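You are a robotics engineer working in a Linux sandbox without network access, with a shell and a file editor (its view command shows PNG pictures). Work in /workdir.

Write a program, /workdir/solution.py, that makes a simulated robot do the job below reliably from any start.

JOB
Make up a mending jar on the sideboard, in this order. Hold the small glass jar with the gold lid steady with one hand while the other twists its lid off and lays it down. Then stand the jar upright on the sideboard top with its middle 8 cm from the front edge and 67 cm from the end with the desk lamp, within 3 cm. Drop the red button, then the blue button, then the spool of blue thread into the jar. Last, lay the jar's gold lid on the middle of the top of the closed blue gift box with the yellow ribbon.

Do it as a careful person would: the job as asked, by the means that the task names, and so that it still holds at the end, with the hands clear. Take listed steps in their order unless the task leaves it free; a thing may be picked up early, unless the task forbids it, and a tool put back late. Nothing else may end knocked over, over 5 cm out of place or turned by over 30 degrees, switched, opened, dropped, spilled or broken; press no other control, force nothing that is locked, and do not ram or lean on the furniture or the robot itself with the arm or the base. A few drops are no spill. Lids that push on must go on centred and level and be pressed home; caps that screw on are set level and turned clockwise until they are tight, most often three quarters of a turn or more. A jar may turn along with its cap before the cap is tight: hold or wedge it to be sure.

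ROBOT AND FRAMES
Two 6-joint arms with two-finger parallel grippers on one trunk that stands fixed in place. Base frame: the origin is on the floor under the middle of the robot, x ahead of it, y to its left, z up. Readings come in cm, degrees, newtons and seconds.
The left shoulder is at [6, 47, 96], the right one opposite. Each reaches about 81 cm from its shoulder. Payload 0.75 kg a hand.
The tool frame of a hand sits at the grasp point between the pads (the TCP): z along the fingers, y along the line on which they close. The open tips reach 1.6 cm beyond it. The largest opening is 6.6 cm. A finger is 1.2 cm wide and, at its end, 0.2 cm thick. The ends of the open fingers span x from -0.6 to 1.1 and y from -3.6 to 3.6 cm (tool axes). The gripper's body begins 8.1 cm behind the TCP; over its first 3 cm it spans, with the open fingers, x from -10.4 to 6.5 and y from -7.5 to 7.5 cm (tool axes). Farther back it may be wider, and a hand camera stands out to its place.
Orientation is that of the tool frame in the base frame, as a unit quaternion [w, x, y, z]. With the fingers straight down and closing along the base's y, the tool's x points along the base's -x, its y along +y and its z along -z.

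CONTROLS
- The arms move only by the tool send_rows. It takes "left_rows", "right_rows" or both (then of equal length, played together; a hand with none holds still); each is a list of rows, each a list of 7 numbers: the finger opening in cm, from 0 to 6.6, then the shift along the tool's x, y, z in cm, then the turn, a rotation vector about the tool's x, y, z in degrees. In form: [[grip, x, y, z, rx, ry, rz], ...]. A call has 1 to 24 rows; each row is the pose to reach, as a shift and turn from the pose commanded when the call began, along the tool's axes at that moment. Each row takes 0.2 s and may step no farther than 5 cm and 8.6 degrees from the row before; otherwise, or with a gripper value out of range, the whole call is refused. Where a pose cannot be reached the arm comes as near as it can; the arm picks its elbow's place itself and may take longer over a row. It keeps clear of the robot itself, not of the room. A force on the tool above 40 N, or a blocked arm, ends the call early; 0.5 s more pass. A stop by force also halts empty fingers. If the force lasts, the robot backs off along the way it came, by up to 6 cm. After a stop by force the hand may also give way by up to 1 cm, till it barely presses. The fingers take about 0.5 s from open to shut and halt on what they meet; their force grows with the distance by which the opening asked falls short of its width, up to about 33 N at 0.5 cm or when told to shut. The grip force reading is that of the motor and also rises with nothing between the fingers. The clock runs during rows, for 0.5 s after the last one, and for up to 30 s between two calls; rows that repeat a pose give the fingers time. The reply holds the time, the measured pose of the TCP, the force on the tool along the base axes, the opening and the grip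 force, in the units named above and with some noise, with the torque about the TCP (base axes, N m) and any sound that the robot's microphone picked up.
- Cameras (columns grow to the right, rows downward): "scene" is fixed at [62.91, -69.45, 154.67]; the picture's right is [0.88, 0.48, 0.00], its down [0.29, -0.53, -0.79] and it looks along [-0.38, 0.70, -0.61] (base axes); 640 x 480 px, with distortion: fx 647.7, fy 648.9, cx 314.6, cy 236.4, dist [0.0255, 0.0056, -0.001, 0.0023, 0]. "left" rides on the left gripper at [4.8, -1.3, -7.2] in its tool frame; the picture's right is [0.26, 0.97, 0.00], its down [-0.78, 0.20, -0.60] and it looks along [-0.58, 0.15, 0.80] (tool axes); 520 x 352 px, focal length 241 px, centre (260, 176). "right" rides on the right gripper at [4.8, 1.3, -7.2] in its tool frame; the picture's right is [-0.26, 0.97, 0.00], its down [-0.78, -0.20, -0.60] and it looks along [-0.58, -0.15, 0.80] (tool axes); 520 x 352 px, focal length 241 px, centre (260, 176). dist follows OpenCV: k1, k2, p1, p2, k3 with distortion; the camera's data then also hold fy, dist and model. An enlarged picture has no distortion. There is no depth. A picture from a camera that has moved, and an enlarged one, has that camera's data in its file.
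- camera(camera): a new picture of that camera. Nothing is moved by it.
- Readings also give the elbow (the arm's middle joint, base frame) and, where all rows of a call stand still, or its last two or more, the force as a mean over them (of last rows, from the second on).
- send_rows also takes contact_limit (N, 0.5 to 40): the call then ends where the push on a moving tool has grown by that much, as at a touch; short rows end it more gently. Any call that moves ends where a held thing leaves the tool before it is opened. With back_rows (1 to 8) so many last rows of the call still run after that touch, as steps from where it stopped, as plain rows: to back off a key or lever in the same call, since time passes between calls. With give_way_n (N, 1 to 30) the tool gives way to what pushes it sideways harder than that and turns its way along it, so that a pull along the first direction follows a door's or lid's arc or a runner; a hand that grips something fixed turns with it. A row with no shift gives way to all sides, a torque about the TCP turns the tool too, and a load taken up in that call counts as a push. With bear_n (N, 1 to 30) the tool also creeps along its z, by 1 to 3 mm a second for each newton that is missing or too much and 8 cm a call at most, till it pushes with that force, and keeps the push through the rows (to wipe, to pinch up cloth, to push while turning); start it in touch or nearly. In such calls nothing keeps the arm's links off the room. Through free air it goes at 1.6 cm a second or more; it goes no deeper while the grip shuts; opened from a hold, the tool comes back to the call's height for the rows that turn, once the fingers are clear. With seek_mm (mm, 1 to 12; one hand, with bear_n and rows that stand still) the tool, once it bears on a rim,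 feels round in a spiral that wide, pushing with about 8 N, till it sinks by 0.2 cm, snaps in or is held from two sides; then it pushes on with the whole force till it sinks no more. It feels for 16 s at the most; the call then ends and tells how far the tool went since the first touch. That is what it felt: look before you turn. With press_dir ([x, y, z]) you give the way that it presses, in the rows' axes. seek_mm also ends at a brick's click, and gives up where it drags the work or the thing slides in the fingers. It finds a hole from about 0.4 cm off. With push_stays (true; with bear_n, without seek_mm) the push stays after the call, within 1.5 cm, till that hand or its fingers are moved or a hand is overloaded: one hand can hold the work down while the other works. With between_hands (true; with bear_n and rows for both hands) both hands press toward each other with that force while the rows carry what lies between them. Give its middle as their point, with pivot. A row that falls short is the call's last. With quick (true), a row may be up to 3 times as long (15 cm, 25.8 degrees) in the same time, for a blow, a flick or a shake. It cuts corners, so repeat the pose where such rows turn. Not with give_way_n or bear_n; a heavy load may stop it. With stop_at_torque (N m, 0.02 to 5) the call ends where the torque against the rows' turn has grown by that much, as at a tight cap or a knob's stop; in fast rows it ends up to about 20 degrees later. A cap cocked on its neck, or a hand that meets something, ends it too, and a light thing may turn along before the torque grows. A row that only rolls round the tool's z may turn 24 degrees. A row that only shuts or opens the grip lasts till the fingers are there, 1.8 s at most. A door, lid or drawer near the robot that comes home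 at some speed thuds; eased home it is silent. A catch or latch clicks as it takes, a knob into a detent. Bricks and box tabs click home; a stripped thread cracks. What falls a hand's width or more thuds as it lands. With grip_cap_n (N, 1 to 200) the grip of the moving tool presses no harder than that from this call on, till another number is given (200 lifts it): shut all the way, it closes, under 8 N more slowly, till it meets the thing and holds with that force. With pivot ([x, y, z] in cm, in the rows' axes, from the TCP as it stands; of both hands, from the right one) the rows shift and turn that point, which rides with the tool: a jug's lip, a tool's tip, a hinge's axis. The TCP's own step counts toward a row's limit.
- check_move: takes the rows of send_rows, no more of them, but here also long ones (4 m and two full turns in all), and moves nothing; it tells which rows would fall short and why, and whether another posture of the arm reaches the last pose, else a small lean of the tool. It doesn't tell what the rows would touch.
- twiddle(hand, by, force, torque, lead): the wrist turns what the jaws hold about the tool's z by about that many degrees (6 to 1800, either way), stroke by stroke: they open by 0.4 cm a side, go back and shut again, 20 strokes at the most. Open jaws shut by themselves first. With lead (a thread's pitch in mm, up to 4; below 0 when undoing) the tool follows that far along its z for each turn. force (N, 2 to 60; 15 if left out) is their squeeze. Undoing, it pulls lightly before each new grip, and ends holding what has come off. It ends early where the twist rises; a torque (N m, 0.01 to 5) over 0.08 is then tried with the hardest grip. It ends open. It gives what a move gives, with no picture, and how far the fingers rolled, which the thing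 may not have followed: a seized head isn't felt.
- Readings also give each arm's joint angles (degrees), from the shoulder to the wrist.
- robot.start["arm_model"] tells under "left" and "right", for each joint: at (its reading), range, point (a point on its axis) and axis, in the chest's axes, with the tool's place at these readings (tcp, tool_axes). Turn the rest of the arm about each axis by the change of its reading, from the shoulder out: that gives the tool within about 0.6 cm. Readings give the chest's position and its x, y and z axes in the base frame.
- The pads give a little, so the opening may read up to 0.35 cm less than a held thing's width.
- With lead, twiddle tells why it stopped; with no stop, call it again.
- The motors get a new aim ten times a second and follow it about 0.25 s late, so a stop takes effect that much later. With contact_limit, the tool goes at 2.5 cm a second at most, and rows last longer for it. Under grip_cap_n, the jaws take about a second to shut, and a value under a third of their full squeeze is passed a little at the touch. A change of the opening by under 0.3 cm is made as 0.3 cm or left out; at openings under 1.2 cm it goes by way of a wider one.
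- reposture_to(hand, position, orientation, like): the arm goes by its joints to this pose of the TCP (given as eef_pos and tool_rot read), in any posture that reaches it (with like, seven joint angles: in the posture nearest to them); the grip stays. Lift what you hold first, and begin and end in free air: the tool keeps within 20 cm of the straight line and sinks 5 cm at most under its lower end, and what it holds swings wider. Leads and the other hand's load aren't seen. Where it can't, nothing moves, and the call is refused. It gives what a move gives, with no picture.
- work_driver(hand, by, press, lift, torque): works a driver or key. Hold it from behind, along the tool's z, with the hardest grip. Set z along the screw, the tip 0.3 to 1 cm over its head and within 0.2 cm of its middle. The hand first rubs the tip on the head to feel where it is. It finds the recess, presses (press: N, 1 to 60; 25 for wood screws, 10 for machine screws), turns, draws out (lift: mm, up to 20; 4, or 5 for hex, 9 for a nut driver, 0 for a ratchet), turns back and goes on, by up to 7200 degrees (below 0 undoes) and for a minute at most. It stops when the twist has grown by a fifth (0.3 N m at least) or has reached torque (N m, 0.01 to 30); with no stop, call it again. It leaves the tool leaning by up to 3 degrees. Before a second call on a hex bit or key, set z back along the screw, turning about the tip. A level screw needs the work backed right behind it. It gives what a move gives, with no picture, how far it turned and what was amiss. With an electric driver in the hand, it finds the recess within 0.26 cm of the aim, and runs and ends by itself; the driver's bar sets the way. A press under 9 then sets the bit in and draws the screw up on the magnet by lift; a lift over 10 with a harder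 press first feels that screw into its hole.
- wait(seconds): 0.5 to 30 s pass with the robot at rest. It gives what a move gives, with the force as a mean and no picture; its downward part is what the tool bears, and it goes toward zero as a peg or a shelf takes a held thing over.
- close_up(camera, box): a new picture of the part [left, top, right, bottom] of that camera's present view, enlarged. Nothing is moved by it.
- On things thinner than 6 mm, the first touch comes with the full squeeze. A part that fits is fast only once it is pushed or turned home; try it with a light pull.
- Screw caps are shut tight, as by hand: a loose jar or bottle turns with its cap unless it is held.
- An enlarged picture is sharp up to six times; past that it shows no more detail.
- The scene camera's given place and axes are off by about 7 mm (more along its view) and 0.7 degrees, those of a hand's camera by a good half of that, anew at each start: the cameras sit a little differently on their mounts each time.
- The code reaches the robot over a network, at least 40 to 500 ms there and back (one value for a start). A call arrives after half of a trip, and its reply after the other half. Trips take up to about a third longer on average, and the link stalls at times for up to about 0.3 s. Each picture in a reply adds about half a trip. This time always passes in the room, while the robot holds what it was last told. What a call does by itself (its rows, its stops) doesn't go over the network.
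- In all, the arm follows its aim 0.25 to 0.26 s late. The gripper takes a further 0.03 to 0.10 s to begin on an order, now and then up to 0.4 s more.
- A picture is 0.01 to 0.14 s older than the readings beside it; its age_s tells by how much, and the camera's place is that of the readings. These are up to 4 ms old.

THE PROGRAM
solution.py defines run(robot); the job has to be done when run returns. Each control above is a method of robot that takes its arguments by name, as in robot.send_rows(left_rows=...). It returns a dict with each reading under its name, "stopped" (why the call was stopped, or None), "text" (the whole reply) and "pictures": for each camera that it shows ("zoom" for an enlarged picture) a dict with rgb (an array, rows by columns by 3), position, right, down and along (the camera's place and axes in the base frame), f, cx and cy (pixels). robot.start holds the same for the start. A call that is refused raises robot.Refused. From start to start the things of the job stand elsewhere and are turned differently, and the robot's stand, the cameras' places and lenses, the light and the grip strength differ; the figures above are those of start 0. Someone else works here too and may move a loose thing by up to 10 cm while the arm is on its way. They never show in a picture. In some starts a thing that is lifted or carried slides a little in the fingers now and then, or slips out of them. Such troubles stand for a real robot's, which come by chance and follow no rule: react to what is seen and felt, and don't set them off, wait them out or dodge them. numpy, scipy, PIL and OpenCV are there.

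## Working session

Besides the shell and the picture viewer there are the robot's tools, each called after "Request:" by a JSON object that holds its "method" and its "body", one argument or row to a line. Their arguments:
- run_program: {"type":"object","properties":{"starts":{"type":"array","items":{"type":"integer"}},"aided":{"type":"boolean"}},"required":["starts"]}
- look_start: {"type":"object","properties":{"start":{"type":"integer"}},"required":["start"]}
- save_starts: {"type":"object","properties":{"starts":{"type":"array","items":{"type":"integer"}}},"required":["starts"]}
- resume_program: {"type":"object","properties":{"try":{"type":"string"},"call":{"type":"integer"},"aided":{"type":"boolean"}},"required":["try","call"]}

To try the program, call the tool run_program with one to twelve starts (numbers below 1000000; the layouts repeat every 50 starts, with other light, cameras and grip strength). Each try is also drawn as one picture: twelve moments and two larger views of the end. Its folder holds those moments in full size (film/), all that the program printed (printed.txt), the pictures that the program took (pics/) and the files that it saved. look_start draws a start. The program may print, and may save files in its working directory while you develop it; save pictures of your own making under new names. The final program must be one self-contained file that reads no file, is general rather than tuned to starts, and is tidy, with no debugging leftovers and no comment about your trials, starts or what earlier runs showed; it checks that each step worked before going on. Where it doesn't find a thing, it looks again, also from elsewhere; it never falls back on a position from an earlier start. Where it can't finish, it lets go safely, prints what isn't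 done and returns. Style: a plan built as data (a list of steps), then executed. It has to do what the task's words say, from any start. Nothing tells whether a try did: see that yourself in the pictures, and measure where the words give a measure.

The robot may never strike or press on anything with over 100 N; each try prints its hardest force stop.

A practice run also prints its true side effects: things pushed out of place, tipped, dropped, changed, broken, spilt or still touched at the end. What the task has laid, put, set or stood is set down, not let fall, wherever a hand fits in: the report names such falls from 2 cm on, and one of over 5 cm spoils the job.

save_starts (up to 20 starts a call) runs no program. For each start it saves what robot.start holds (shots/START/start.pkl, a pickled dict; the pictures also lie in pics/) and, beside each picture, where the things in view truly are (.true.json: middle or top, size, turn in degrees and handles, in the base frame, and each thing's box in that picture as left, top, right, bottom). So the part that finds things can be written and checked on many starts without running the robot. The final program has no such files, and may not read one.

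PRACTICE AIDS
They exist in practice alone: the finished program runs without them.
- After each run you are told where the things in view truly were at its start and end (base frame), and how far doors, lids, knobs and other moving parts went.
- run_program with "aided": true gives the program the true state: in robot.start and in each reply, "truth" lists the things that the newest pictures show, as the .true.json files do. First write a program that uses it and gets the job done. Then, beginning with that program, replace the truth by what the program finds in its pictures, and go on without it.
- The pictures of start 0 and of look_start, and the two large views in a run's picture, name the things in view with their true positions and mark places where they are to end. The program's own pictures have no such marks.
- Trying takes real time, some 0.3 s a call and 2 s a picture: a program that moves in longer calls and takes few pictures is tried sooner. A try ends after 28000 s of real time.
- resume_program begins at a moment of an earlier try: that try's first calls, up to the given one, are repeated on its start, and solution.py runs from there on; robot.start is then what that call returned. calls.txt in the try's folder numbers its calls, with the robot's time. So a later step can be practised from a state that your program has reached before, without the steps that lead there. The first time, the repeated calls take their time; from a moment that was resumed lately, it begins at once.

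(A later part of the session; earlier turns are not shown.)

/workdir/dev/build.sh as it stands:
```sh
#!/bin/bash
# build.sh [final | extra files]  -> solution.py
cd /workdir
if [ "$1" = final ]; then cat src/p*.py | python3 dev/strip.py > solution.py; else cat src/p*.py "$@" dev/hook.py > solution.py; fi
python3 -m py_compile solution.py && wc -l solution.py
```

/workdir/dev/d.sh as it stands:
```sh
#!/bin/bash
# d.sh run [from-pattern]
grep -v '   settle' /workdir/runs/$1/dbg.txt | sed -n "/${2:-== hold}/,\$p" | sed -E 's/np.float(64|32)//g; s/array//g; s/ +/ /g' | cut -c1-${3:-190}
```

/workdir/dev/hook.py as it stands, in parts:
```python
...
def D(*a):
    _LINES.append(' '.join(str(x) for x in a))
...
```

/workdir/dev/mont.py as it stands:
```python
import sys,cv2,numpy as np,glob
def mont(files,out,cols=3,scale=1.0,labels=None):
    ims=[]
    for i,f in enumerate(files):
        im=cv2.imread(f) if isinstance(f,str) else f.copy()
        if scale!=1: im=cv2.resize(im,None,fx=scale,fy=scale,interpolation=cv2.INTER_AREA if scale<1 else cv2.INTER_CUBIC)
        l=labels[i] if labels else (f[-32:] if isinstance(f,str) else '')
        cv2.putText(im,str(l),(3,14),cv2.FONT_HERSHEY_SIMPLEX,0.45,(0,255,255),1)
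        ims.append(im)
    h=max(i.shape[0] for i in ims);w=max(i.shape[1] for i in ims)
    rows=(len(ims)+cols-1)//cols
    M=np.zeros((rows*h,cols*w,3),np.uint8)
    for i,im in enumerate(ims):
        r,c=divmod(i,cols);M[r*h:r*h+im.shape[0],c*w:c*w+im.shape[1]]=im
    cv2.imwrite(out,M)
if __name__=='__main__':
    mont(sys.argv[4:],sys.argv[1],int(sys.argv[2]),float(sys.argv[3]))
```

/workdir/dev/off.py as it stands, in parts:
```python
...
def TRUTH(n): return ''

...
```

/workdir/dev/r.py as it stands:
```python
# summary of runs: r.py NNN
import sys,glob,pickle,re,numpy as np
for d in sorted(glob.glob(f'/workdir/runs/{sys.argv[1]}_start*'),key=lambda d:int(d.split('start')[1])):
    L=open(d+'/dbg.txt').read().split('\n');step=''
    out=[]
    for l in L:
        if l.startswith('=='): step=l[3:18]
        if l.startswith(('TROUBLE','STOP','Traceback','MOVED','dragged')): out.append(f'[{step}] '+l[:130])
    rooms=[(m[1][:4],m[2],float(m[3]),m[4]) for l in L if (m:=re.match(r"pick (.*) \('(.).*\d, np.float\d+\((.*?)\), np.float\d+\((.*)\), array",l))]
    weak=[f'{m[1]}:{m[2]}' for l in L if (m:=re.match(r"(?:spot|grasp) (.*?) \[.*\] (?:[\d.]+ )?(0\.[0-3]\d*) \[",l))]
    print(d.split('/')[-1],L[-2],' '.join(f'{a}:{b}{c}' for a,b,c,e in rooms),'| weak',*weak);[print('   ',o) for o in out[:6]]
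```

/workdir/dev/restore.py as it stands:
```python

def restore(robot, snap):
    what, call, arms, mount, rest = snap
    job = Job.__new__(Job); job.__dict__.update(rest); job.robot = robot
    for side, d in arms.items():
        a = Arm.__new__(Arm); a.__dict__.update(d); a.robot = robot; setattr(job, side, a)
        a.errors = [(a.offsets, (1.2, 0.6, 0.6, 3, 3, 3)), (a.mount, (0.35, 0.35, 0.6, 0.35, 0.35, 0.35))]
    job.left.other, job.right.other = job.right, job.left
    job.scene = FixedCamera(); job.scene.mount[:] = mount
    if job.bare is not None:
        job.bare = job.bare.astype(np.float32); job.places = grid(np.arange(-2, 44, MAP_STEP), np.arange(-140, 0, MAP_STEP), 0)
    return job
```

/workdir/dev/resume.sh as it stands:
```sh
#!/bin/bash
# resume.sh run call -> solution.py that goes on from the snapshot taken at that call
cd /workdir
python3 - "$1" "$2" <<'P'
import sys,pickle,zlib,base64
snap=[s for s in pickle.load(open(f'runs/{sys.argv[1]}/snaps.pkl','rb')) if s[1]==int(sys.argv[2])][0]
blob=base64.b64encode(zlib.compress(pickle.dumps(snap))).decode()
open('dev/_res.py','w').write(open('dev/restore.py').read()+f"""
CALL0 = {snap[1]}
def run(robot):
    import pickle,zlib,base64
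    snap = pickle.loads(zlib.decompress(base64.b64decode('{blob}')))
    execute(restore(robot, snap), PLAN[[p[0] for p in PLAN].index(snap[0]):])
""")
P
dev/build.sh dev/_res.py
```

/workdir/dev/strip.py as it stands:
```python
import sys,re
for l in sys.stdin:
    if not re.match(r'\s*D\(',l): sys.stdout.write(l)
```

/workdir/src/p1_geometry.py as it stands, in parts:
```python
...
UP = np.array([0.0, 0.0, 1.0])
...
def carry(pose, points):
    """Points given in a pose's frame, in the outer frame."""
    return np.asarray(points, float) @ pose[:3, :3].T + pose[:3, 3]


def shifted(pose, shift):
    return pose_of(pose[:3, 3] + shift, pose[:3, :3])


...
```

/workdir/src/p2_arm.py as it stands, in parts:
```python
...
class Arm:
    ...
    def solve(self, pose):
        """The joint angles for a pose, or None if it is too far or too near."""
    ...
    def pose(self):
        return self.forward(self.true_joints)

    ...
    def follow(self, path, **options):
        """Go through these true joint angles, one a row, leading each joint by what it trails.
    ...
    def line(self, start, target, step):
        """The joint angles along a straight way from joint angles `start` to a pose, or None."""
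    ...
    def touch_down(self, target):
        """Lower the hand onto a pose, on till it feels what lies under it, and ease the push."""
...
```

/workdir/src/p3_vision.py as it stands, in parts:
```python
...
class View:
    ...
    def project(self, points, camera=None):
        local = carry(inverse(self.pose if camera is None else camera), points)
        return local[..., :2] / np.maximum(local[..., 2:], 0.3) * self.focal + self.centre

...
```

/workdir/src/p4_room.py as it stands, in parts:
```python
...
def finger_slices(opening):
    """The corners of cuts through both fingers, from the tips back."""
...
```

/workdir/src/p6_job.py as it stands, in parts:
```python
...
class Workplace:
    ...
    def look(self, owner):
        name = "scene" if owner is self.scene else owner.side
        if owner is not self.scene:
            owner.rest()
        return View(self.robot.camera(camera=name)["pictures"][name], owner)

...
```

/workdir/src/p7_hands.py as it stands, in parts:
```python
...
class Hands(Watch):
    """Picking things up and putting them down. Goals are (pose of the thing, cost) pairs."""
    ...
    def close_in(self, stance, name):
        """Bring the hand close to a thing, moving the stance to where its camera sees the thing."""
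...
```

Request:
{"method": "run_program", "body": {
  "starts": [14,54,56,60,61,62,65,66],
  "aided": true
}}

```text
start 14: the program ran to its end; ended at 431 s after 228 calls; force stops 0; side effects: none; picture: runs/021_start14/film.png
truly, at the start (base frame, cm): small honey jar middle [45.0, 13.0, 95.5], turned -90.0 degrees; sideboard top top [49.8, -4.0, 80.0], turned -90.0 degrees; coat button middle [55.0, 8.8, 80.2], turned -142.0 degrees; jar small top [45.0, 13.0, 92.7], turned -90.0 degrees; coat button middle [31.7, -14.2, 80.2], turned 97.0 degrees; thread spool middle [36.0, -8.1, 82.1], turned 66.0 degrees; small honey jar lid middle [45.0, 13.0, 98.2], turned -90.0 degrees; gift box lid middle [45.0, 13.0, 89.7], turned -90.0 degrees; fifty pence till key middle [41.0, -46.4, 93.4], slid to -0.0 (shut 0.0, open 0.4); one pound fifty till key middle [41.0, -52.0, 93.4], slid to -0.0 (shut 0.0, open 0.4); twenty pence till key middle [41.0, -40.8, 93.4], slid to -0.0 (shut 0.0, open 0.4); clear till key middle [41.0, -57.6, 93.4], slid to -0.0 (shut 0.0, open 0.4); cash till key middle [41.0, -63.2, 93.4], slid to -0.0 (shut 0.0, open 0.4); shop till middle [48.0, -52.0, 90.2], turned -90.0 degrees; till drawer middle [42.6, -52.0, 83.2], slid to 0.0 (shut 0.0, open 15.0); gift box middle [45.0, 13.0, 84.8], turned -90.0 degrees
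truly, at the end (base frame, cm): small honey jar middle [36.9, -1.3, 83.2], turned -100.0 degrees; sideboard top top [49.8, -4.0, 80.0], turned -90.0 degrees; coat button middle [54.8, 9.8, 80.2], turned -146.0 degrees; jar small top [36.9, -1.3, 80.4], turned -100.0 degrees; coat button middle [31.7, -14.2, 80.2], turned 97.0 degrees; thread spool middle [36.0, -8.1, 82.1], turned 66.0 degrees; small honey jar lid middle [42.7, -23.5, 80.8], turned 128.0 degrees; gift box lid middle [45.0, 13.0, 89.7], turned -90.0 degrees; twenty pence till key middle [41.0, -40.8, 93.4], slid to -0.0 (shut 0.0, open 0.4); fifty pence till key middle [41.0, -46.4, 93.4], slid to -0.0 (shut 0.0, open 0.4); one pound fifty till key middle [41.0, -52.0, 93.4], slid to -0.0 (shut 0.0, open 0.4); coin middle [34.0, -28.0, 80.1], turned -90.0 degrees; coin middle [36.0, -24.0, 80.1], turned -90.0 degrees; coin middle [34.0, -20.0, 80.1], turned -90.0 degrees; clear till key middle [41.0, -57.6, 93.4], slid to -0.0 (shut 0.0, open 0.4); coin middle [36.0, -16.0, 80.1], turned -90.0 degrees
truly, parts that move: fifty pence till key slides from 0 (shut) to 4 (open) mm: -0 at the start, -0 to -0 on the way, -0 at the end; one pound fifty till key slides from 0 (shut) to 4 (open) mm: -0 at the start, -0 to -0 on the way, -0 at the end; twenty pence till key slides from 0 (shut) to 4 (open) mm: -0 at the start, -0 to -0 on the way, -0 at the end; clear till key slides from 0 (shut) to 4 (open) mm: -0 at the start, -0 to -0 on the way, -0 at the end; cash till key slides from 0 (shut) to 4 (open) mm: -0 at the start, -0 to -0 on the way, -0 at the end; till drawer slides from 0 (shut) to 150 (open) mm: 0 at the start, 0 to 0 on the way, 0 at the end; cash box key turns from 0 (shut) to 90 (open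) degrees: 0 at the start, 0 to 0 on the way, 0 at the end; cash box lid turns from 0 (shut) to 105 (open) degrees: -0 at the start, -0 to -0 on the way, -0 at the end
drop the red button into the jar: no hand can get at the red button
drop the red button into the jar: no hand can get at the red button
drop the red button into the jar: no hand can get at the red button
drop the red button into the jar: no hand can get at the red button
drop the red button into the jar: no hand can get at the red button
Not done: drop the red button into the jar; drop the blue button into the jar; drop the spool into the jar; lay the lid on the gift box; draw the hands clear

start 54: the program ran to its end; ended at 348 s after 242 calls; force stops 0; side effects: none; picture: runs/021_start54/film.png
truly, at the start (base frame, cm): small honey jar middle [45.0, 13.0, 95.5], turned -90.0 degrees; sideboard top top [49.8, -4.0, 80.0], turned -90.0 degrees; coat button middle [31.3, 3.2, 80.2], turned -173.0 degrees; jar small top [45.0, 13.0, 92.7], turned -90.0 degrees; coat button middle [39.9, -15.9, 80.2], turned 98.0 degrees; thread spool middle [33.3, -11.3, 82.1], turned 11.0 degrees; small honey jar lid middle [45.0, 13.0, 98.2], turned -90.0 degrees; gift box lid middle [45.0, 13.0, 89.7], turned -90.0 degrees; fifty pence till key middle [41.0, -46.4, 93.4], slid to -0.0 (shut 0.0, open 0.4); one pound fifty till key middle [41.0, -52.0, 93.4], slid to -0.0 (shut 0.0, open 0.4); twenty pence till key middle [41.0, -40.8, 93.4], slid to -0.0 (shut 0.0, open 0.4); clear till key middle [41.0, -57.6, 93.4], slid to -0.0 (shut 0.0, open 0.4); cash till key middle [41.0, -63.2, 93.4], slid to -0.0 (shut 0.0, open 0.4); shop till middle [48.0, -52.0, 90.2], turned -90.0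 degrees; till drawer middle [42.6, -52.0, 83.2], slid to 0.0 (shut 0.0, open 15.0); gift box middle [45.0, 13.0, 84.8], turned -90.0 degrees
truly, at the end (base frame, cm): small honey jar middle [36.7, -1.1, 83.2], turned -120.0 degrees; sideboard top top [49.8, -4.0, 80.0], turned -90.0 degrees; coat button middle [36.7, -1.0, 80.6], turned 178.0 degrees; jar small top [36.7, -1.1, 80.4], turned -120.0 degrees; coat button middle [36.8, -0.9, 81.1], turned 89.0 degrees; thread spool middle [36.9, -1.2, 83.5], turned -15.0 degrees; small honey jar lid middle [44.8, 13.2, 92.9], turned -130.0 degrees; gift box lid middle [45.0, 13.0, 89.7], turned -90.0 degrees; twenty pence till key middle [41.0, -40.8, 93.4], slid to -0.0 (shut 0.0, open 0.4); fifty pence till key middle [41.0, -46.4, 93.4], slid to -0.0 (shut 0.0, open 0.4); one pound fifty till key middle [41.0, -52.0, 93.4], slid to -0.0 (shut 0.0, open 0.4); coin middle [34.0, -28.0, 80.1], turned -90.0 degrees; coin middle [36.0, -24.0, 80.1], turned -90.0 degrees; coin middle [34.0, -20.0, 80.1], turned -90.0 degrees; clear till key middle [41.0, -57.6, 93.4], slid to -0.0 (shut 0.0, open 0.4); coin middle [36.0, -16.0, 80.1], turned -90.0 degrees
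truly, parts that move: fifty pence till key slides from 0 (shut) to 4 (open) mm: -0 at the start, -0 to -0 on the way, -0 at the end; one pound fifty till key slides from 0 (shut) to 4 (open) mm: -0 at the start, -0 to -0 on the way, -0 at the end; twenty pence till key slides from 0 (shut) to 4 (open) mm: -0 at the start, -0 to -0 on the way, -0 at the end; clear till key slides from 0 (shut) to 4 (open) mm: -0 at the start, -0 to -0 on the way, -0 at the end; cash till key slides from 0 (shut) to 4 (open) mm: -0 at the start, -0 to -0 on the way, -0 at the end; till drawer slides from 0 (shut) to 150 (open) mm: 0 at the start, 0 to 0 on the way, 0 at the end; desk lamp switch slides from 0 (shut) to 2 (open) mm: -0 at the start, -0 to -0 on the way, -0 at the end; cash box key turns from 0 (shut) to 90 (open) degrees: 0 at the start, 0 to 0 on the way, 0 at the end

start 56: the program ran to its end; ended at 415 s after 292 calls; force stops 0; side effects: none; picture: runs/021_start56/film.png
truly, at the start (base frame, cm): small honey jar middle [50.0, 13.0, 95.5], turned -90.0 degrees; sideboard top top [54.8, -4.0, 80.0], turned -90.0 degrees; coat button middle [51.8, -6.0, 80.2], turned 94.0 degrees; jar small top [50.0, 13.0, 92.7], turned -90.0 degrees; coat button middle [51.0, -17.0, 80.2], turned -169.0 degrees; thread spool middle [39.3, -12.4, 82.1], turned 49.0 degrees; small honey jar lid middle [50.0, 13.0, 98.2], turned -90.0 degrees; gift box lid middle [50.0, 13.0, 89.7], turned -90.0 degrees; coin middle [41.0, -16.0, 80.1], turned -90.0 degrees; coin middle [39.0, -20.0, 80.1], turned -90.0 degrees; gift box middle [50.0, 13.0, 84.8], turned -90.0 degrees; coin middle [41.0, -24.0, 80.1], turned -90.0 degrees; twenty pence till key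 middle [46.0, -40.8, 93.4], slid to -0.0 (shut 0.0, open 0.4); coin middle [39.0, -28.0, 80.1], turned -90.0 degrees; cash box key middle [53.9, -13.1, 83.6], turned to 0.0 degrees (shut 0.0, open 90.0)
truly, at the end (base frame, cm): small honey jar middle [42.0, -1.6, 83.2], turned -61.0 degrees; sideboard top top [54.8, -4.0, 80.0], turned -90.0 degrees; coat button middle [42.1, -1.6, 80.6], turned 114.0 degrees; jar small top [42.0, -1.6, 80.4], turned -61.0 degrees; coat button middle [42.1, -1.3, 81.1], turned -149.0 degrees; thread spool middle [41.9, -1.8, 83.5], turned 53.0 degrees; small honey jar lid middle [50.1, 12.9, 92.9], turned 61.0 degrees; gift box lid middle [50.0, 13.0, 89.7], turned -90.0 degrees; twenty pence till key middle [46.0, -40.8, 93.4], slid to -0.0 (shut 0.0, open 0.4); fifty pence till key middle [46.0, -46.4, 93.4], slid to -0.0 (shut 0.0, open 0.4); one pound fifty till key middle [46.0, -52.0, 93.4], slid to -0.0 (shut 0.0, open 0.4); coin middle [39.0, -28.0, 80.1], turned -90.0 degrees; coin middle [39.0, -20.0, 80.1], turned -90.0 degrees; coin middle [41.0, -24.0, 80.1], turned -90.0 degrees
truly, parts that move: twenty pence till key slides from 0 (shut) to 4 (open) mm: -0 at the start, -0 to -0 on the way, -0 at the end; cash box key turns from 0 (shut) to 90 (open) degrees: 0 at the start, 0 to 0 on the way, 0 at the end; desk lamp switch slides from 0 (shut) to 2 (open) mm: -0 at the start, -0 to -0 on the way, -0 at the end; cash box lid turns from 0 (shut) to 105 (open) degrees: -0 at the start, -0 to -0 on the way, -0 at the end; fifty pence till key slides from 0 (shut) to 4 (open) mm: -0 at the start, -0 to -0 on the way, -0 at the end; one pound fifty till key slides from 0 (shut) to 4 (open) mm: -0 at the start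, -0 to -0 on the way, -0 at the end; clear till key slides from 0 (shut) to 4 (open) mm: -0 at the start, -0 to -0 on the way, -0 at the end; top sideboard drawer slides from 0 (shut) to 308 (open) mm: 0 at the start, 0 to 0 on the way, 0 at the end

start 60: the program ran to its end; ended at 428 s after 267 calls; force stops 0; side effects: none; picture: runs/021_start60/film.png
truly, at the start (base frame, cm): small honey jar middle [40.0, 18.0, 95.5], turned -90.0 degrees; sideboard top top [44.8, 1.0, 80.0], turned -90.0 degrees; coat button middle [37.8, -1.9, 80.2], turned 127.0 degrees; jar small top [40.0, 18.0, 92.7], turned -90.0 degrees; coat button middle [25.5, 1.1, 80.2], turned 75.0 degrees; thread spool middle [38.4, -9.4, 82.1], turned 136.0 degrees; small honey jar lid middle [40.0, 18.0, 98.2], turned -90.0 degrees; gift box lid middle [40.0, 18.0, 89.7], turned -90.0 degrees; one pound fifty till key middle [36.0, -47.0, 93.4], slid to -0.0 (shut 0.0, open 0.4); clear till key middle [36.0, -52.6, 93.4], slid to -0.0 (shut 0.0, open 0.4); fifty pence till key middle [36.0, -41.4, 93.4], slid to -0.0 (shut 0.0, open 0.4); cash till key middle [36.0, -58.2, 93.4], slid to -0.0 (shut 0.0, open 0.4); twenty pence till key middle [36.0, -35.8, 93.4], slid to -0.0 (shut 0.0, open 0.4); shop till middle [43.0, -47.0, 90.2], turned -90.0 degrees; till drawer middle [37.6, -47.0, 83.2], slid to 0.0 (shut 0.0, open 15.0); gift box middle [40.0, 18.0, 84.8], turned -90.0 degrees
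truly, at the end (base frame, cm): small honey jar middle [32.2, 4.1, 83.2], turned -110.0 degrees; sideboard top top [44.8, 1.0, 80.0], turned -90.0 degrees; coat button middle [32.4, 4.1, 80.6], turned 128.0 degrees; jar small top [32.2, 4.1, 80.4], turned -110.0 degrees; coat button middle [32.2, 4.2, 81.1], turned 85.0 degrees; thread spool middle [32.3, 4.7, 83.5], turned 147.0 degrees; small honey jar lid middle [40.2, 17.8, 92.9], turned -179.0 degrees; gift box lid middle [40.1, 17.9, 89.7], turned -90.0 degrees; twenty pence till key middle [36.0, -35.8, 93.4], slid to -0.0 (shut 0.0, open 0.4); fifty pence till key middle [36.0, -41.4, 93.4], slid to -0.0 (shut 0.0, open 0.4); one pound fifty till key middle [36.0, -47.0, 93.4], slid to -0.0 (shut 0.0, open 0.4); clear till key middle [36.0, -52.6, 93.4], slid to -0.0 (shut 0.0, open 0.4); coin middle [29.0, -23.0, 80.1], turned -90.0 degrees; coin middle [31.0, -19.0, 80.1], turned -90.0 degrees; till drawer middle [37.6, -47.0, 83.2], slid to 0.0 (shut 0.0, open 15.0); coin middle [29.0, -15.0, 80.1], turned -90.0 degrees
truly, parts that move: one pound fifty till key slides from 0 (shut) to 4 (open) mm: -0 at the start, -0 to -0 on the way, -0 at the end; clear till key slides from 0 (shut) to 4 (open) mm: -0 at the start, -0 to -0 on the way, -0 at the end; fifty pence till key slides from 0 (shut) to 4 (open) mm: -0 at the start, -0 to -0 on the way, -0 at the end; cash till key slides from 0 (shut) to 4 (open) mm: -0 at the start, -0 to -0 on the way, -0 at the end; twenty pence till key slides from 0 (shut) to 4 (open) mm: -0 at the start, -0 to -0 on the way, -0 at the end; till drawer slides from 0 (shut) to 150 (open) mm: 0 at the start, 0 to 0 on the way, 0 at the end; desk lamp switch slides from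 0 (shut) to 2 (open) mm: -0 at the start, -0 to -0 on the way, -0 at the end; cash box lid turns from 0 (shut) to 105 (open) degrees: -0 at the start, -0 to -0 on the way, -0 at the end

start 61: the program ran to its end; ended at 388 s after 243 calls; force stops 0; side effects: none; picture: runs/021_start61/film.png
truly, at the start (base frame, cm): small honey jar middle [45.0, 13.0, 95.5], turned -90.0 degrees; sideboard top top [49.8, -4.0, 80.0], turned -90.0 degrees; coat button middle [42.9, -12.1, 80.2], turned 44.0 degrees; jar small top [45.0, 13.0, 92.7], turned -90.0 degrees; coat button middle [33.6, -8.9, 80.2], turned 164.0 degrees; thread spool middle [43.2, -19.1, 82.1], turned 133.0 degrees; small honey jar lid middle [45.0, 13.0, 98.2], turned -90.0 degrees; gift box lid middle [45.0, 13.0, 89.7], turned -90.0 degrees; fifty pence till key middle [41.0, -46.4, 93.4], slid to -0.0 (shut 0.0, open 0.4); one pound fifty till key middle [41.0, -52.0, 93.4], slid to -0.0 (shut 0.0, open 0.4); twenty pence till key middle [41.0, -40.8, 93.4], slid to -0.0 (shut 0.0, open 0.4); clear till key middle [41.0, -57.6, 93.4], slid to -0.0 (shut 0.0, open 0.4); cash till key middle [41.0, -63.2, 93.4], slid to -0.0 (shut 0.0, open 0.4); shop till middle [48.0, -52.0, 90.2], turned -90.0 degrees; till drawer middle [42.6, -52.0, 83.2], slid to 0.0 (shut 0.0, open 15.0); gift box middle [45.0, 13.0, 84.8], turned -90.0 degrees
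truly, at the end (base frame, cm): small honey jar middle [37.0, -1.6, 83.2], turned -60.0 degrees; sideboard top top [49.8, -4.0, 80.0], turned -90.0 degrees; coat button middle [37.1, -1.5, 80.6], turned 94.0 degrees; jar small top [37.0, -1.6, 80.4], turned -60.0 degrees; coat button middle [38.0, -1.5, 81.1], turned 162.0 degrees; thread spool middle [37.0, -1.5, 83.5], turned 148.0 degrees; small honey jar lid middle [45.1, 13.1, 92.9], turned -149.0 degrees; gift box lid middle [45.1, 12.9, 89.7], turned -90.0 degrees; twenty pence till key middle [41.0, -40.8, 93.4], slid to -0.0 (shut 0.0, open 0.4); fifty pence till key middle [41.0, -46.4, 93.4], slid to -0.0 (shut 0.0, open 0.4); one pound fifty till key middle [41.0, -52.0, 93.4], slid to -0.0 (shut 0.0, open 0.4); coin middle [34.0, -28.0, 80.1], turned -90.0 degrees; coin middle [36.0, -24.0, 80.1], turned -90.0 degrees; coin middle [34.0, -20.0, 80.1], turned -90.0 degrees; clear till key middle [41.0, -57.6, 93.4], slid to -0.0 (shut 0.0, open 0.4); coin middle [36.0, -16.0, 80.1], turned -90.0 degrees
truly, parts that move: fifty pence till key slides from 0 (shut) to 4 (open) mm: -0 at the start, -0 to -0 on the way, -0 at the end; one pound fifty till key slides from 0 (shut) to 4 (open) mm: -0 at the start, -0 to -0 on the way, -0 at the end; twenty pence till key slides from 0 (shut) to 4 (open) mm: -0 at the start, -0 to -0 on the way, -0 at the end; clear till key slides from 0 (shut) to 4 (open) mm: -0 at the start, -0 to -0 on the way, -0 at the end; cash till key slides from 0 (shut) to 4 (open) mm: -0 at the start, -0 to -0 on the way, -0 at the end; till drawer slides from 0 (shut) to 150 (open) mm: 0 at the start, 0 to 0 on the way, 0 at the end; desk lamp switch slides from 0 (shut) to 2 (open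) mm: -0 at the start, -0 to -0 on the way, -0 at the end; cash box key turns from 0 (shut) to 90 (open) degrees: 0 at the start, 0 to 0 on the way, 0 at the end

start 62: the program ran to its end; ended at 367 s after 236 calls; force stops 0; side effects: none; picture: runs/021_start62/film.png
truly, at the start (base frame, cm): small honey jar middle [45.0, 8.0, 95.5], turned -90.0 degrees; sideboard top top [49.8, -9.0, 80.0], turned -90.0 degrees; coat button middle [43.7, -15.8, 80.2], turned 5.0 degrees; jar small top [45.0, 8.0, 92.7], turned -90.0 degrees; coat button middle [45.4, -10.4, 80.2], turned 78.0 degrees; thread spool middle [40.8, -24.3, 82.1], turned -62.0 degrees; small honey jar lid middle [45.0, 8.0, 98.2], turned -90.0 degrees; gift box lid middle [45.0, 8.0, 89.7], turned -90.0 degrees; gift box middle [45.0, 8.0, 84.8], turned -90.0 degrees; coin middle [36.0, -21.0, 80.1], turned -90.0 degrees; coin middle [34.0, -25.0, 80.1], turned -90.0 degrees; cash box key middle [48.9, -18.1, 83.6], turned to 0.0 degrees (shut 0.0, open 90.0); coin middle [36.0, -29.0, 80.1], turned -90.0 degrees; cash box lid middle [57.8, -18.0, 87.6], turned to -0.0 degrees (shut 0.0, open 105.0); coin middle [34.0, -33.0, 80.1], turned -90.0 degrees; twenty pence till key middle [41.0, -45.8, 93.4], slid to -0.0 (shut 0.0, open 0.4)
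truly, at the end (base frame, cm): small honey jar middle [37.0, -6.2, 83.2], turned -115.0 degrees; sideboard top top [49.8, -9.0, 80.0], turned -90.0 degrees; coat button middle [37.0, -6.2, 80.6], turned 64.0 degrees; jar small top [37.0, -6.2, 80.4], turned -115.0 degrees; coat button middle [37.5, -5.9, 81.1], turned 130.0 degrees; thread spool middle [36.7, -6.6, 83.5], turned -43.0 degrees; small honey jar lid middle [45.3, 8.1, 92.9], turned 149.0 degrees; gift box lid middle [45.0, 8.0, 89.7], turned -90.0 degrees; twenty pence till key middle [41.0, -45.8, 93.4], slid to -0.0 (shut 0.0, open 0.4); fifty pence till key middle [41.0, -51.4, 93.4], slid to -0.0 (shut 0.0, open 0.4); coin middle [34.0, -33.0, 80.1], turned -90.0 degrees; coin middle [34.0, -25.0, 80.1], turned -90.0 degrees; coin middle [36.0, -29.0, 80.1], turned -90.0 degrees; one pound fifty till key middle [41.0, -57.0, 93.4], slid to -0.0 (shut 0.0, open 0.4); coin middle [36.0, -21.0, 80.1], turned -90.0 degrees; clear till key middle [41.0, -62.6, 93.4], slid to -0.0 (shut 0.0, open 0.4)
truly, parts that move: cash box key turns from 0 (shut) to 90 (open) degrees: 0 at the start, 0 to 0 on the way, 0 at the end; cash box lid turns from 0 (shut) to 105 (open) degrees: -0 at the start, -0 to -0 on the way, -0 at the end; twenty pence till key slides from 0 (shut) to 4 (open) mm: -0 at the start, -0 to -0 on the way, -0 at the end; fifty pence till key slides from 0 (shut) to 4 (open) mm: -0 at the start, -0 to -0 on the way, -0 at the end; one pound fifty till key slides from 0 (shut) to 4 (open) mm: -0 at the start, -0 to -0 on the way, -0 at the end; clear till key slides from 0 (shut) to 4 (open) mm: -0 at the start, -0 to -0 on the way, -0 at the end; top sideboard drawer slides from 0 (shut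) to 308 (open) mm: 0 at the start, 0 to 0 on the way, 0 at the end

start 65: the program ran to its end; ended at 398 s after 268 calls; force stops 0; side effects: none; picture: runs/021_start65/film.png
truly, at the start (base frame, cm): small honey jar middle [40.0, 18.0, 95.5], turned -90.0 degrees; sideboard top top [44.8, 1.0, 80.0], turned -90.0 degrees; coat button middle [41.1, -0.5, 80.2], turned -154.0 degrees; jar small top [40.0, 18.0, 92.7], turned -90.0 degrees; coat button middle [27.1, -7.4, 80.2], turned -118.0 degrees; thread spool middle [34.2, -17.1, 82.1], turned 74.0 degrees; small honey jar lid middle [40.0, 18.0, 98.2], turned -90.0 degrees; gift box lid middle [40.0, 18.0, 89.7], turned -90.0 degrees; one pound fifty till key middle [36.0, -47.0, 93.4], slid to -0.0 (shut 0.0, open 0.4); fifty pence till key middle [36.0, -41.4, 93.4], slid to -0.0 (shut 0.0, open 0.4); clear till key middle [36.0, -52.6, 93.4], slid to -0.0 (shut 0.0, open 0.4); twenty pence till key middle [36.0, -35.8, 93.4], slid to -0.0 (shut 0.0, open 0.4); cash till key middle [36.0, -58.2, 93.4], slid to -0.0 (shut 0.0, open 0.4); shop till middle [43.0, -47.0, 90.2], turned -90.0 degrees; till drawer middle [37.6, -47.0, 83.2], slid to 0.0 (shut 0.0, open 15.0); gift box middle [40.0, 18.0, 84.8], turned -90.0 degrees
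truly, at the end (base frame, cm): small honey jar middle [31.9, 3.9, 83.2], turned -91.0 degrees; sideboard top top [44.8, 1.0, 80.0], turned -90.0 degrees; coat button middle [32.0, 3.9, 80.6], turned -164.0 degrees; jar small top [31.9, 3.9, 80.4], turned -91.0 degrees; coat button middle [32.5, 4.1, 81.1], turned -107.0 degrees; thread spool middle [32.0, 3.9, 83.5], turned 95.0 degrees; small honey jar lid middle [40.1, 17.8, 92.9], turned 82.0 degrees; gift box lid middle [40.1, 17.9, 89.7], turned -90.0 degrees; twenty pence till key middle [36.0, -35.8, 93.4], slid to -0.0 (shut 0.0, open 0.4); fifty pence till key middle [36.0, -41.4, 93.4], slid to -0.0 (shut 0.0, open 0.4); one pound fifty till key middle [36.0, -47.0, 93.4], slid to -0.0 (shut 0.0, open 0.4); clear till key middle [36.0, -52.6, 93.4], slid to -0.0 (shut 0.0, open 0.4); coin middle [29.0, -23.0, 80.1], turned -90.0 degrees; coin middle [31.0, -19.0, 80.1], turned -90.0 degrees; till drawer middle [37.6, -47.0, 83.2], slid to 0.0 (shut 0.0, open 15.0); coin middle [29.0, -15.0, 80.1], turned -90.0 degrees
truly, parts that move: one pound fifty till key slides from 0 (shut) to 4 (open) mm: -0 at the start, -0 to -0 on the way, -0 at the end; fifty pence till key slides from 0 (shut) to 4 (open) mm: -0 at the start, -0 to -0 on the way, -0 at the end; clear till key slides from 0 (shut) to 4 (open) mm: -0 at the start, -0 to -0 on the way, -0 at the end; twenty pence till key slides from 0 (shut) to 4 (open) mm: -0 at the start, -0 to -0 on the way, -0 at the end; cash till key slides from 0 (shut) to 4 (open) mm: -0 at the start, -0 to -0 on the way, -0 at the end; till drawer slides from 0 (shut) to 150 (open) mm: 0 at the start, 0 to 0 on the way, 0 at the end; desk lamp switch slides from 0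 (shut) to 2 (open) mm: -0 at the start, -0 to -0 on the way, -0 at the end; cash box lid turns from 0 (shut) to 105 (open) degrees: -0 at the start, -0 to -0 on the way, -0 at the end

start 66: the program ran to its end; ended at 472 s after 300 calls; force stops 0; side effects: none; picture: runs/021_start66/film.png
truly, at the start (base frame, cm): small honey jar middle [45.0, 18.0, 95.5], turned -90.0 degrees; coat button middle [43.9, 7.2, 80.2], turned -96.0 degrees; jar small top [45.0, 18.0, 92.7], turned -90.0 degrees; coat button middle [41.9, -12.7, 80.2], turned 46.0 degrees; thread spool middle [38.1, -4.6, 82.1], turned 45.0 degrees; small honey jar lid middle [45.0, 18.0, 98.2], turned -90.0 degrees; gift box lid middle [45.0, 18.0, 89.7], turned -90.0 degrees; one pound fifty till key middle [41.0, -47.0, 93.4], slid to -0.0 (shut 0.0, open 0.4); clear till key middle [41.0, -52.6, 93.4], slid to -0.0 (shut 0.0, open 0.4); fifty pence till key middle [41.0, -41.4, 93.4], slid to -0.0 (shut 0.0, open 0.4); cash till key middle [41.0, -58.2, 93.4], slid to -0.0 (shut 0.0, open 0.4); twenty pence till key middle [41.0, -35.8, 93.4], slid to -0.0 (shut 0.0, open 0.4); shop till middle [48.0, -47.0, 90.2], turned -90.0 degrees; till drawer middle [42.6, -47.0, 83.2], slid to 0.0 (shut 0.0, open 15.0); gift box middle [45.0, 18.0, 84.8], turned -90.0 degrees; coin middle [34.0, -23.0, 80.1], turned -90.0 degrees
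truly, at the end (base frame, cm): small honey jar middle [37.3, 4.3, 83.2], turned -110.0 degrees; sideboard top top [49.8, 1.0, 80.0], turned -90.0 degrees; coat button middle [37.3, 4.4, 80.6], turned -107.0 degrees; jar small top [37.3, 4.3, 80.4], turned -110.0 degrees; coat button middle [37.6, 4.8, 81.1], turned 56.0 degrees; thread spool middle [37.5, 4.8, 83.5], turned 46.0 degrees; small honey jar lid middle [45.3, 17.8, 92.9], turned 78.0 degrees; gift box lid middle [45.1, 18.0, 89.7], turned -90.0 degrees; twenty pence till key middle [41.0, -35.8, 93.4], slid to -0.0 (shut 0.0, open 0.4); fifty pence till key middle [41.0, -41.4, 93.4], slid to -0.0 (shut 0.0, open 0.4); one pound fifty till key middle [41.0, -47.0, 93.4], slid to -0.0 (shut 0.0, open 0.4); clear till key middle [41.0, -52.6, 93.4], slid to -0.0 (shut 0.0, open 0.4); coin middle [34.0, -23.0, 80.1], turned -90.0 degrees; coin middle [36.0, -19.0, 80.1], turned -90.0 degrees; coin middle [34.0, -15.0, 80.1], turned -90.0 degrees; till drawer middle [42.6, -47.0, 83.2], slid to 0.0 (shut 0.0, open 15.0)
truly, parts that move: one pound fifty till key slides from 0 (shut) to 4 (open) mm: -0 at the start, -0 to -0 on the way, -0 at the end; clear till key slides from 0 (shut) to 4 (open) mm: -0 at the start, -0 to -0 on the way, -0 at the end; fifty pence till key slides from 0 (shut) to 4 (open) mm: -0 at the start, -0 to -0 on the way, -0 at the end; cash till key slides from 0 (shut) to 4 (open) mm: -0 at the start, -0 to -0 on the way, -0 at the end; twenty pence till key slides from 0 (shut) to 4 (open) mm: -0 at the start, -0 to -0 on the way, -0 at the end; till drawer slides from 0 (shut) to 150 (open) mm: 0 at the start, 0 to 0 on the way, 0 at the end; desk lamp switch slides from 0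 (shut) to 2 (open) mm: -0 at the start, -0 to -0 on the way, -0 at the end; cash box key turns from 0 (shut) to 90 (open) degrees: 0 at the start, 0 to 0 on the way, 0 at the end
```

```bash
cd /workdir; python3 dev/r.py 021 | cut -c1-200; dev/d.sh 021_start14 '== drop the red' 130 | head -22
```

```text
021_start14 cpu 55 calls 228 clos:l1.6 jar:r1.3 | weak red button:0.39 red button:0.36 red button:0.37 red button:0.28 red button:0.28
    [drop the red bu] dragged [ 0.53 10.03  0.08] [ 0.93 10.61  0.  ]
    [drop the red bu] TROUBLE no hand can get at the red button 146
    [drop the red bu] dragged [ 0.58  9.86 -0.26] [1.07 9.88 0.  ]
    [drop the red bu] TROUBLE no hand can get at the red button 168
    [drop the red bu] dragged [0.54 9.11 0.08] [1.1  9.89 0.  ]
    [drop the red bu] TROUBLE no hand can get at the red button 186
021_start54 cpu 36 calls 242 clos:l1.6 jar:r1.2 red :l1.8 blue:r1.7 spoo:r5.0 lid:r2.1 | weak
021_start56 cpu 40 calls 292 clos:l1.8 jar:r1.2 red :r1.1 blue:r1.7 spoo:r5.0 lid:r2.2 lid:l1.6 | weak
021_start60 cpu 43 calls 267 clos:l1.6 jar:r1.3 red :l1.5 blue:l1.7 spoo:r1.9 lid:r3.2 lid:l1.8 | weak
021_start61 cpu 35 calls 243 clos:l1.7 jar:r1.2 red :r1.6 blue:r3.3 spoo:r2.4 lid:r2.3 | weak
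021_start62 cpu 36 calls 236 clos:l1.6 jar:r1.2 red :r1.5 blue:r1.6 spoo:r2.5 lid:r2.4 | weak
021_start65 cpu 42 calls 268 clos:l1.6 jar:r1.2 red :l1.6 blue:l2.3 spoo:r3.6 lid:r1.8 lid:l2.0 | weak
021_start66 cpu 53 calls 300 clos:l1.5 jar:r0.9 red :l1.5 blue:r3.6 spoo:r3.7 lid:r1.8 lid:l1.7 | weak
    [drop the red bu] dragged [-0.03 -6.06  0.59] [ 0.04 -6.53  0.  ]
== drop the red button into the jar 123
touch plan ('left', ([-0.2 , -0.74, -0.64]), (0.6507942183202848), (0.6486576207684009)) -inf
travel right [ 16.34 -32.27 113.98] 1 0.4 2.1 [ 55. -31. 103. 0. 108. -0.]
travel left [56.78 12.55 88.05] 7 -0.3 -0.1 [20. 59. 42. 51. 80. 37.]
spot red button [55.33 8.63 80. ] [-0.01 0.14 0. ] 0.51 [([55.0, 8.8], 80.0, 0)]
spot red button [55.31 8.64 80. ] [-0.02 0. 0. ] 0.39 [([55.0, 8.8], 80.0, 0), ([31.7, -14.2], 80.0, 0)]
 touch 0.35 [ 0. -0.17 -0.16]
 touch 0.75 [ 0.1 -0.21 -0.17]
dragged [ 0.53 10.03 0.08] [ 0.93 10.61 0. ]
spot red button [55.21 9.22 80. ] [-0.63 -9.45 0. ] 0.94 [([54.9, 9.1], 80.0, 0), ([31.7, -14.2], 80.0, 0)]
TROUBLE no hand can get at the red button 146
== drop the red button into the jar 146
touch plan ('left', ([-0.21, -0.73, -0.64]), (0.7295803946615846), (0.6674363524306116)) -inf
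travel left [56.8 12.59 88.07] 1 -0.3 0.0 [20. 60. 40. 51. 81. 38.]
spot red button [55.18 8.9 80. ] [-0.03 -0.32 0. ] 0.6 [([54.9, 9.1], 80.0, 0), ([31.7, -14.2], 80.0, 0)]
spot red button [55.27 8.83 80. ] [ 0.09 -0.06 0. ] 0.36 [([54.9, 9.1], 80.0, 0), ([31.7, -14.2], 80.0, 0)]
 touch 0.35 [ 0.21 -0.17 0.39]
dragged [ 0.58 9.86 -0.26] [1.07 9.88 0. ]
spot red button [55.17 9.2 80. ] [-0.68 -9.49 0. ] 0.82 [([54.9, 9.2], 80.0, 0), ([31.7, -14.2], 80.0, 0)]
TROUBLE no hand can get at the red button 168
== drop the red button into the jar 168
touch plan ('left', ([-0.2 , -0.76, -0.62]), (0.598401009890634), (0.5984469658243247)) -inf
```

```bash
cd /workdir; cat > dev/x1.py <<'E'

def _zoom(job, p):
    v = job.look(job.scene); u = v.project(p)
    job.robot.close_up(camera="scene", box=[int(u[0]-50), int(u[1]-45), int(u[0]+50), int(u[1]+30)])
def drag(self, stance, name, shift):
    arm, seen = stance.arm, self.close_in(stance, name)
    arm.touch_down(stance.pose)
    c = carry(arm.pose, finger_slices(0)[:, 0].reshape(-1, 3)); D('corners', (c - seen[:3,3])[np.argsort(c[:,2])[:4]], arm.width)
    self.look(arm); _zoom(self, seen[:3,3])
    pressed = shifted(arm.pose, -0.6 * UP)
    for k in (0.01, 0.1, 0.25):
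        arm.follow(arm.line(arm.solve(shifted(pressed, shift*max(k-0.1,0))), shifted(pressed, k*shift), 0.3) or [])
        D('dragged', arm.pose[:3, 3] - pressed[:3, 3], k*shift)
        self.look(arm); _zoom(self, seen[:3,3]); D(TRUTH(name))
    raise SystemError
Hands.drag = drag
E
sed -i 's#^dev/build.sh dev/_res.py#dev/build.sh dev/_res.py $3#' dev/resume.sh; dev/resume.sh 021_start14 123 dev/x1.py
```

```text
1891 solution.py
```

Request:
{"method": "resume_program", "body": {
  "try": "021_start14",
  "call": 123,
  "aided": true
}}

```text
start 14: the program ran to its end; ended at 287 s after 40 calls; force stops 0; side effects: none; picture: runs/022_start14/film.png
truly, at the start (base frame, cm): small honey jar middle [45.0, 13.0, 95.5], turned -90.0 degrees; sideboard top top [49.8, -4.0, 80.0], turned -90.0 degrees; coat button middle [55.0, 8.8, 80.2], turned -142.0 degrees; jar small top [45.0, 13.0, 92.7], turned -90.0 degrees; coat button middle [31.7, -14.2, 80.2], turned 97.0 degrees; thread spool middle [36.0, -8.1, 82.1], turned 66.0 degrees; small honey jar lid middle [45.0, 13.0, 98.2], turned -90.0 degrees; gift box lid middle [45.0, 13.0, 89.7], turned -90.0 degrees; fifty pence till key middle [41.0, -46.4, 93.4], slid to -0.0 (shut 0.0, open 0.4); one pound fifty till key middle [41.0, -52.0, 93.4], slid to -0.0 (shut 0.0, open 0.4); twenty pence till key middle [41.0, -40.8, 93.4], slid to -0.0 (shut 0.0, open 0.4); clear till key middle [41.0, -57.6, 93.4], slid to -0.0 (shut 0.0, open 0.4); cash till key middle [41.0, -63.2, 93.4], slid to -0.0 (shut 0.0, open 0.4); shop till middle [48.0, -52.0, 90.2], turned -90.0 degrees; till drawer middle [42.6, -52.0, 83.2], slid to 0.0 (shut 0.0, open 15.0); gift box middle [45.0, 13.0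, 84.8], turned -90.0 degrees
truly, at the end (base frame, cm): small honey jar middle [36.9, -1.3, 83.2], turned -100.0 degrees; sideboard top top [49.8, -4.0, 80.0], turned -90.0 degrees; coat button middle [55.0, 9.5, 80.2], turned -143.0 degrees; jar small top [36.9, -1.3, 80.4], turned -100.0 degrees; coat button middle [31.7, -14.2, 80.2], turned 97.0 degrees; thread spool middle [36.0, -8.1, 82.1], turned 66.0 degrees; small honey jar lid middle [42.7, -23.5, 80.8], turned 128.0 degrees; gift box lid middle [45.0, 13.0, 89.7], turned -90.0 degrees; gift box middle [45.0, 13.0, 84.8], turned -90.0 degrees; desk lamp cord middle [66.3, 25.8, 81.9]; cash box middle [58.0, -13.0, 82.6], turned -90.0 degrees; cash box lid middle [57.8, -13.0, 87.6], turned to -0.0 degrees (shut 0.0, open 105.0); cash box key middle [48.9, -13.1, 83.6], turned to 0.0 degrees (shut 0.0, open 90.0); top sideboard drawer middle [43.2, -4.0, 63.0], slid to 0.0 (shut 0.0, open 30.8); twenty pence till key middle [41.0, -40.8, 93.4], slid to -0.0 (shut 0.0, open 0.4); coin middle [36.0, -16.0, 80.1], turned -90.0 degrees
truly, parts that move: fifty pence till key slides from 0 (shut) to 4 (open) mm: -0 at the start, -0 to -0 on the way, -0 at the end; one pound fifty till key slides from 0 (shut) to 4 (open) mm: -0 at the start, -0 to -0 on the way, -0 at the end; twenty pence till key slides from 0 (shut) to 4 (open) mm: -0 at the start, -0 to -0 on the way, -0 at the end; clear till key slides from 0 (shut) to 4 (open) mm: -0 at the start, -0 to -0 on the way, -0 at the end; cash till key slides from 0 (shut) to 4 (open) mm: -0 at the start, -0 to -0 on the way, -0 at the end; till drawer slides from 0 (shut) to 150 (open) mm: 0 at the start, 0 to 0 on the way, 0 at the end; cash box key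 turns from 0 (shut) to 90 (open) degrees: 0 at the start, 0 to 0 on the way, 0 at the end; cash box lid turns from 0 (shut) to 105 (open) degrees: -0 at the start, -0 to -0 on the way, -0 at the end
 line 1610, in slide_clear
    self.drag(stance, name, spot[:3, 3] - start)
    ~~~~~~~~~^^^^^^^^^^^^^^^^^^^^^^^^^^^^^^^^^^^
  File "solution.py", line 1842, in drag
    raise SystemError
SystemError
```

```bash
cd /workdir; dev/d.sh 022_start14 'touch plan' 150 | head -18; python3 dev/mont.py /tmp/m.png 4 0.6 $(ls runs/022_start14/pics/*zoom.png | tail -4) $(ls runs/022_start14/pics/*left.png | tail -4)
```

```text
touch plan ('left', ([-0.2 , -0.74, -0.64]), (0.6507942183202848), (0.6486576207684009)) -inf
travel right [ 16.34 -32.27 113.98] 1 0.4 2.1 [ 55. -31. 103. 0. 108. -0.]
travel left [56.78 12.55 88.05] 7 -0.3 -0.1 [20. 59. 42. 51. 80. 37.]
spot red button [55.31 8.61 80. ] [-0.03 0.12 0. ] 0.57 [([55.0, 8.8], 80.0, 0), ([31.7, -14.2], 80.0, 0)]
spot red button [55.32 8.63 80. ] [0.01 0.02 0. ] 0.39 [([55.0, 8.8], 80.0, 0), ([31.7, -14.2], 80.0, 0)]
 touch 0.35 [ 0.02 0. -0.15]
 touch 0.75 [ 0.27 -0.13 -0.19]
corners [[ 0.72 0.08 0.33]
 [ 0.86 -0.08 0.48]
 [ 0.88 -0.11 0.51]
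 [ 1.02 -0.28 0.67]] 0.0
dragged [-0.04 0.01 0.57] [0.01 0.11 0. ]
[([55.0, 8.8], 80.0, 0), ([31.7, -14.2], 80.0, 0)]
dragged [0.05 0.6 0.57] [0.09 1.06 0. ]
[([55.0, 9.1], 80.0, 0), ([31.7, -14.2], 80.0, 0)]
dragged [0.17 2.35 0.1 ] [0.23 2.65 0. ]
[([55.0, 9.5], 80.0, 0), ([31.7, -14.2], 80.0, 0)]
Traceback (most recent call last):
```

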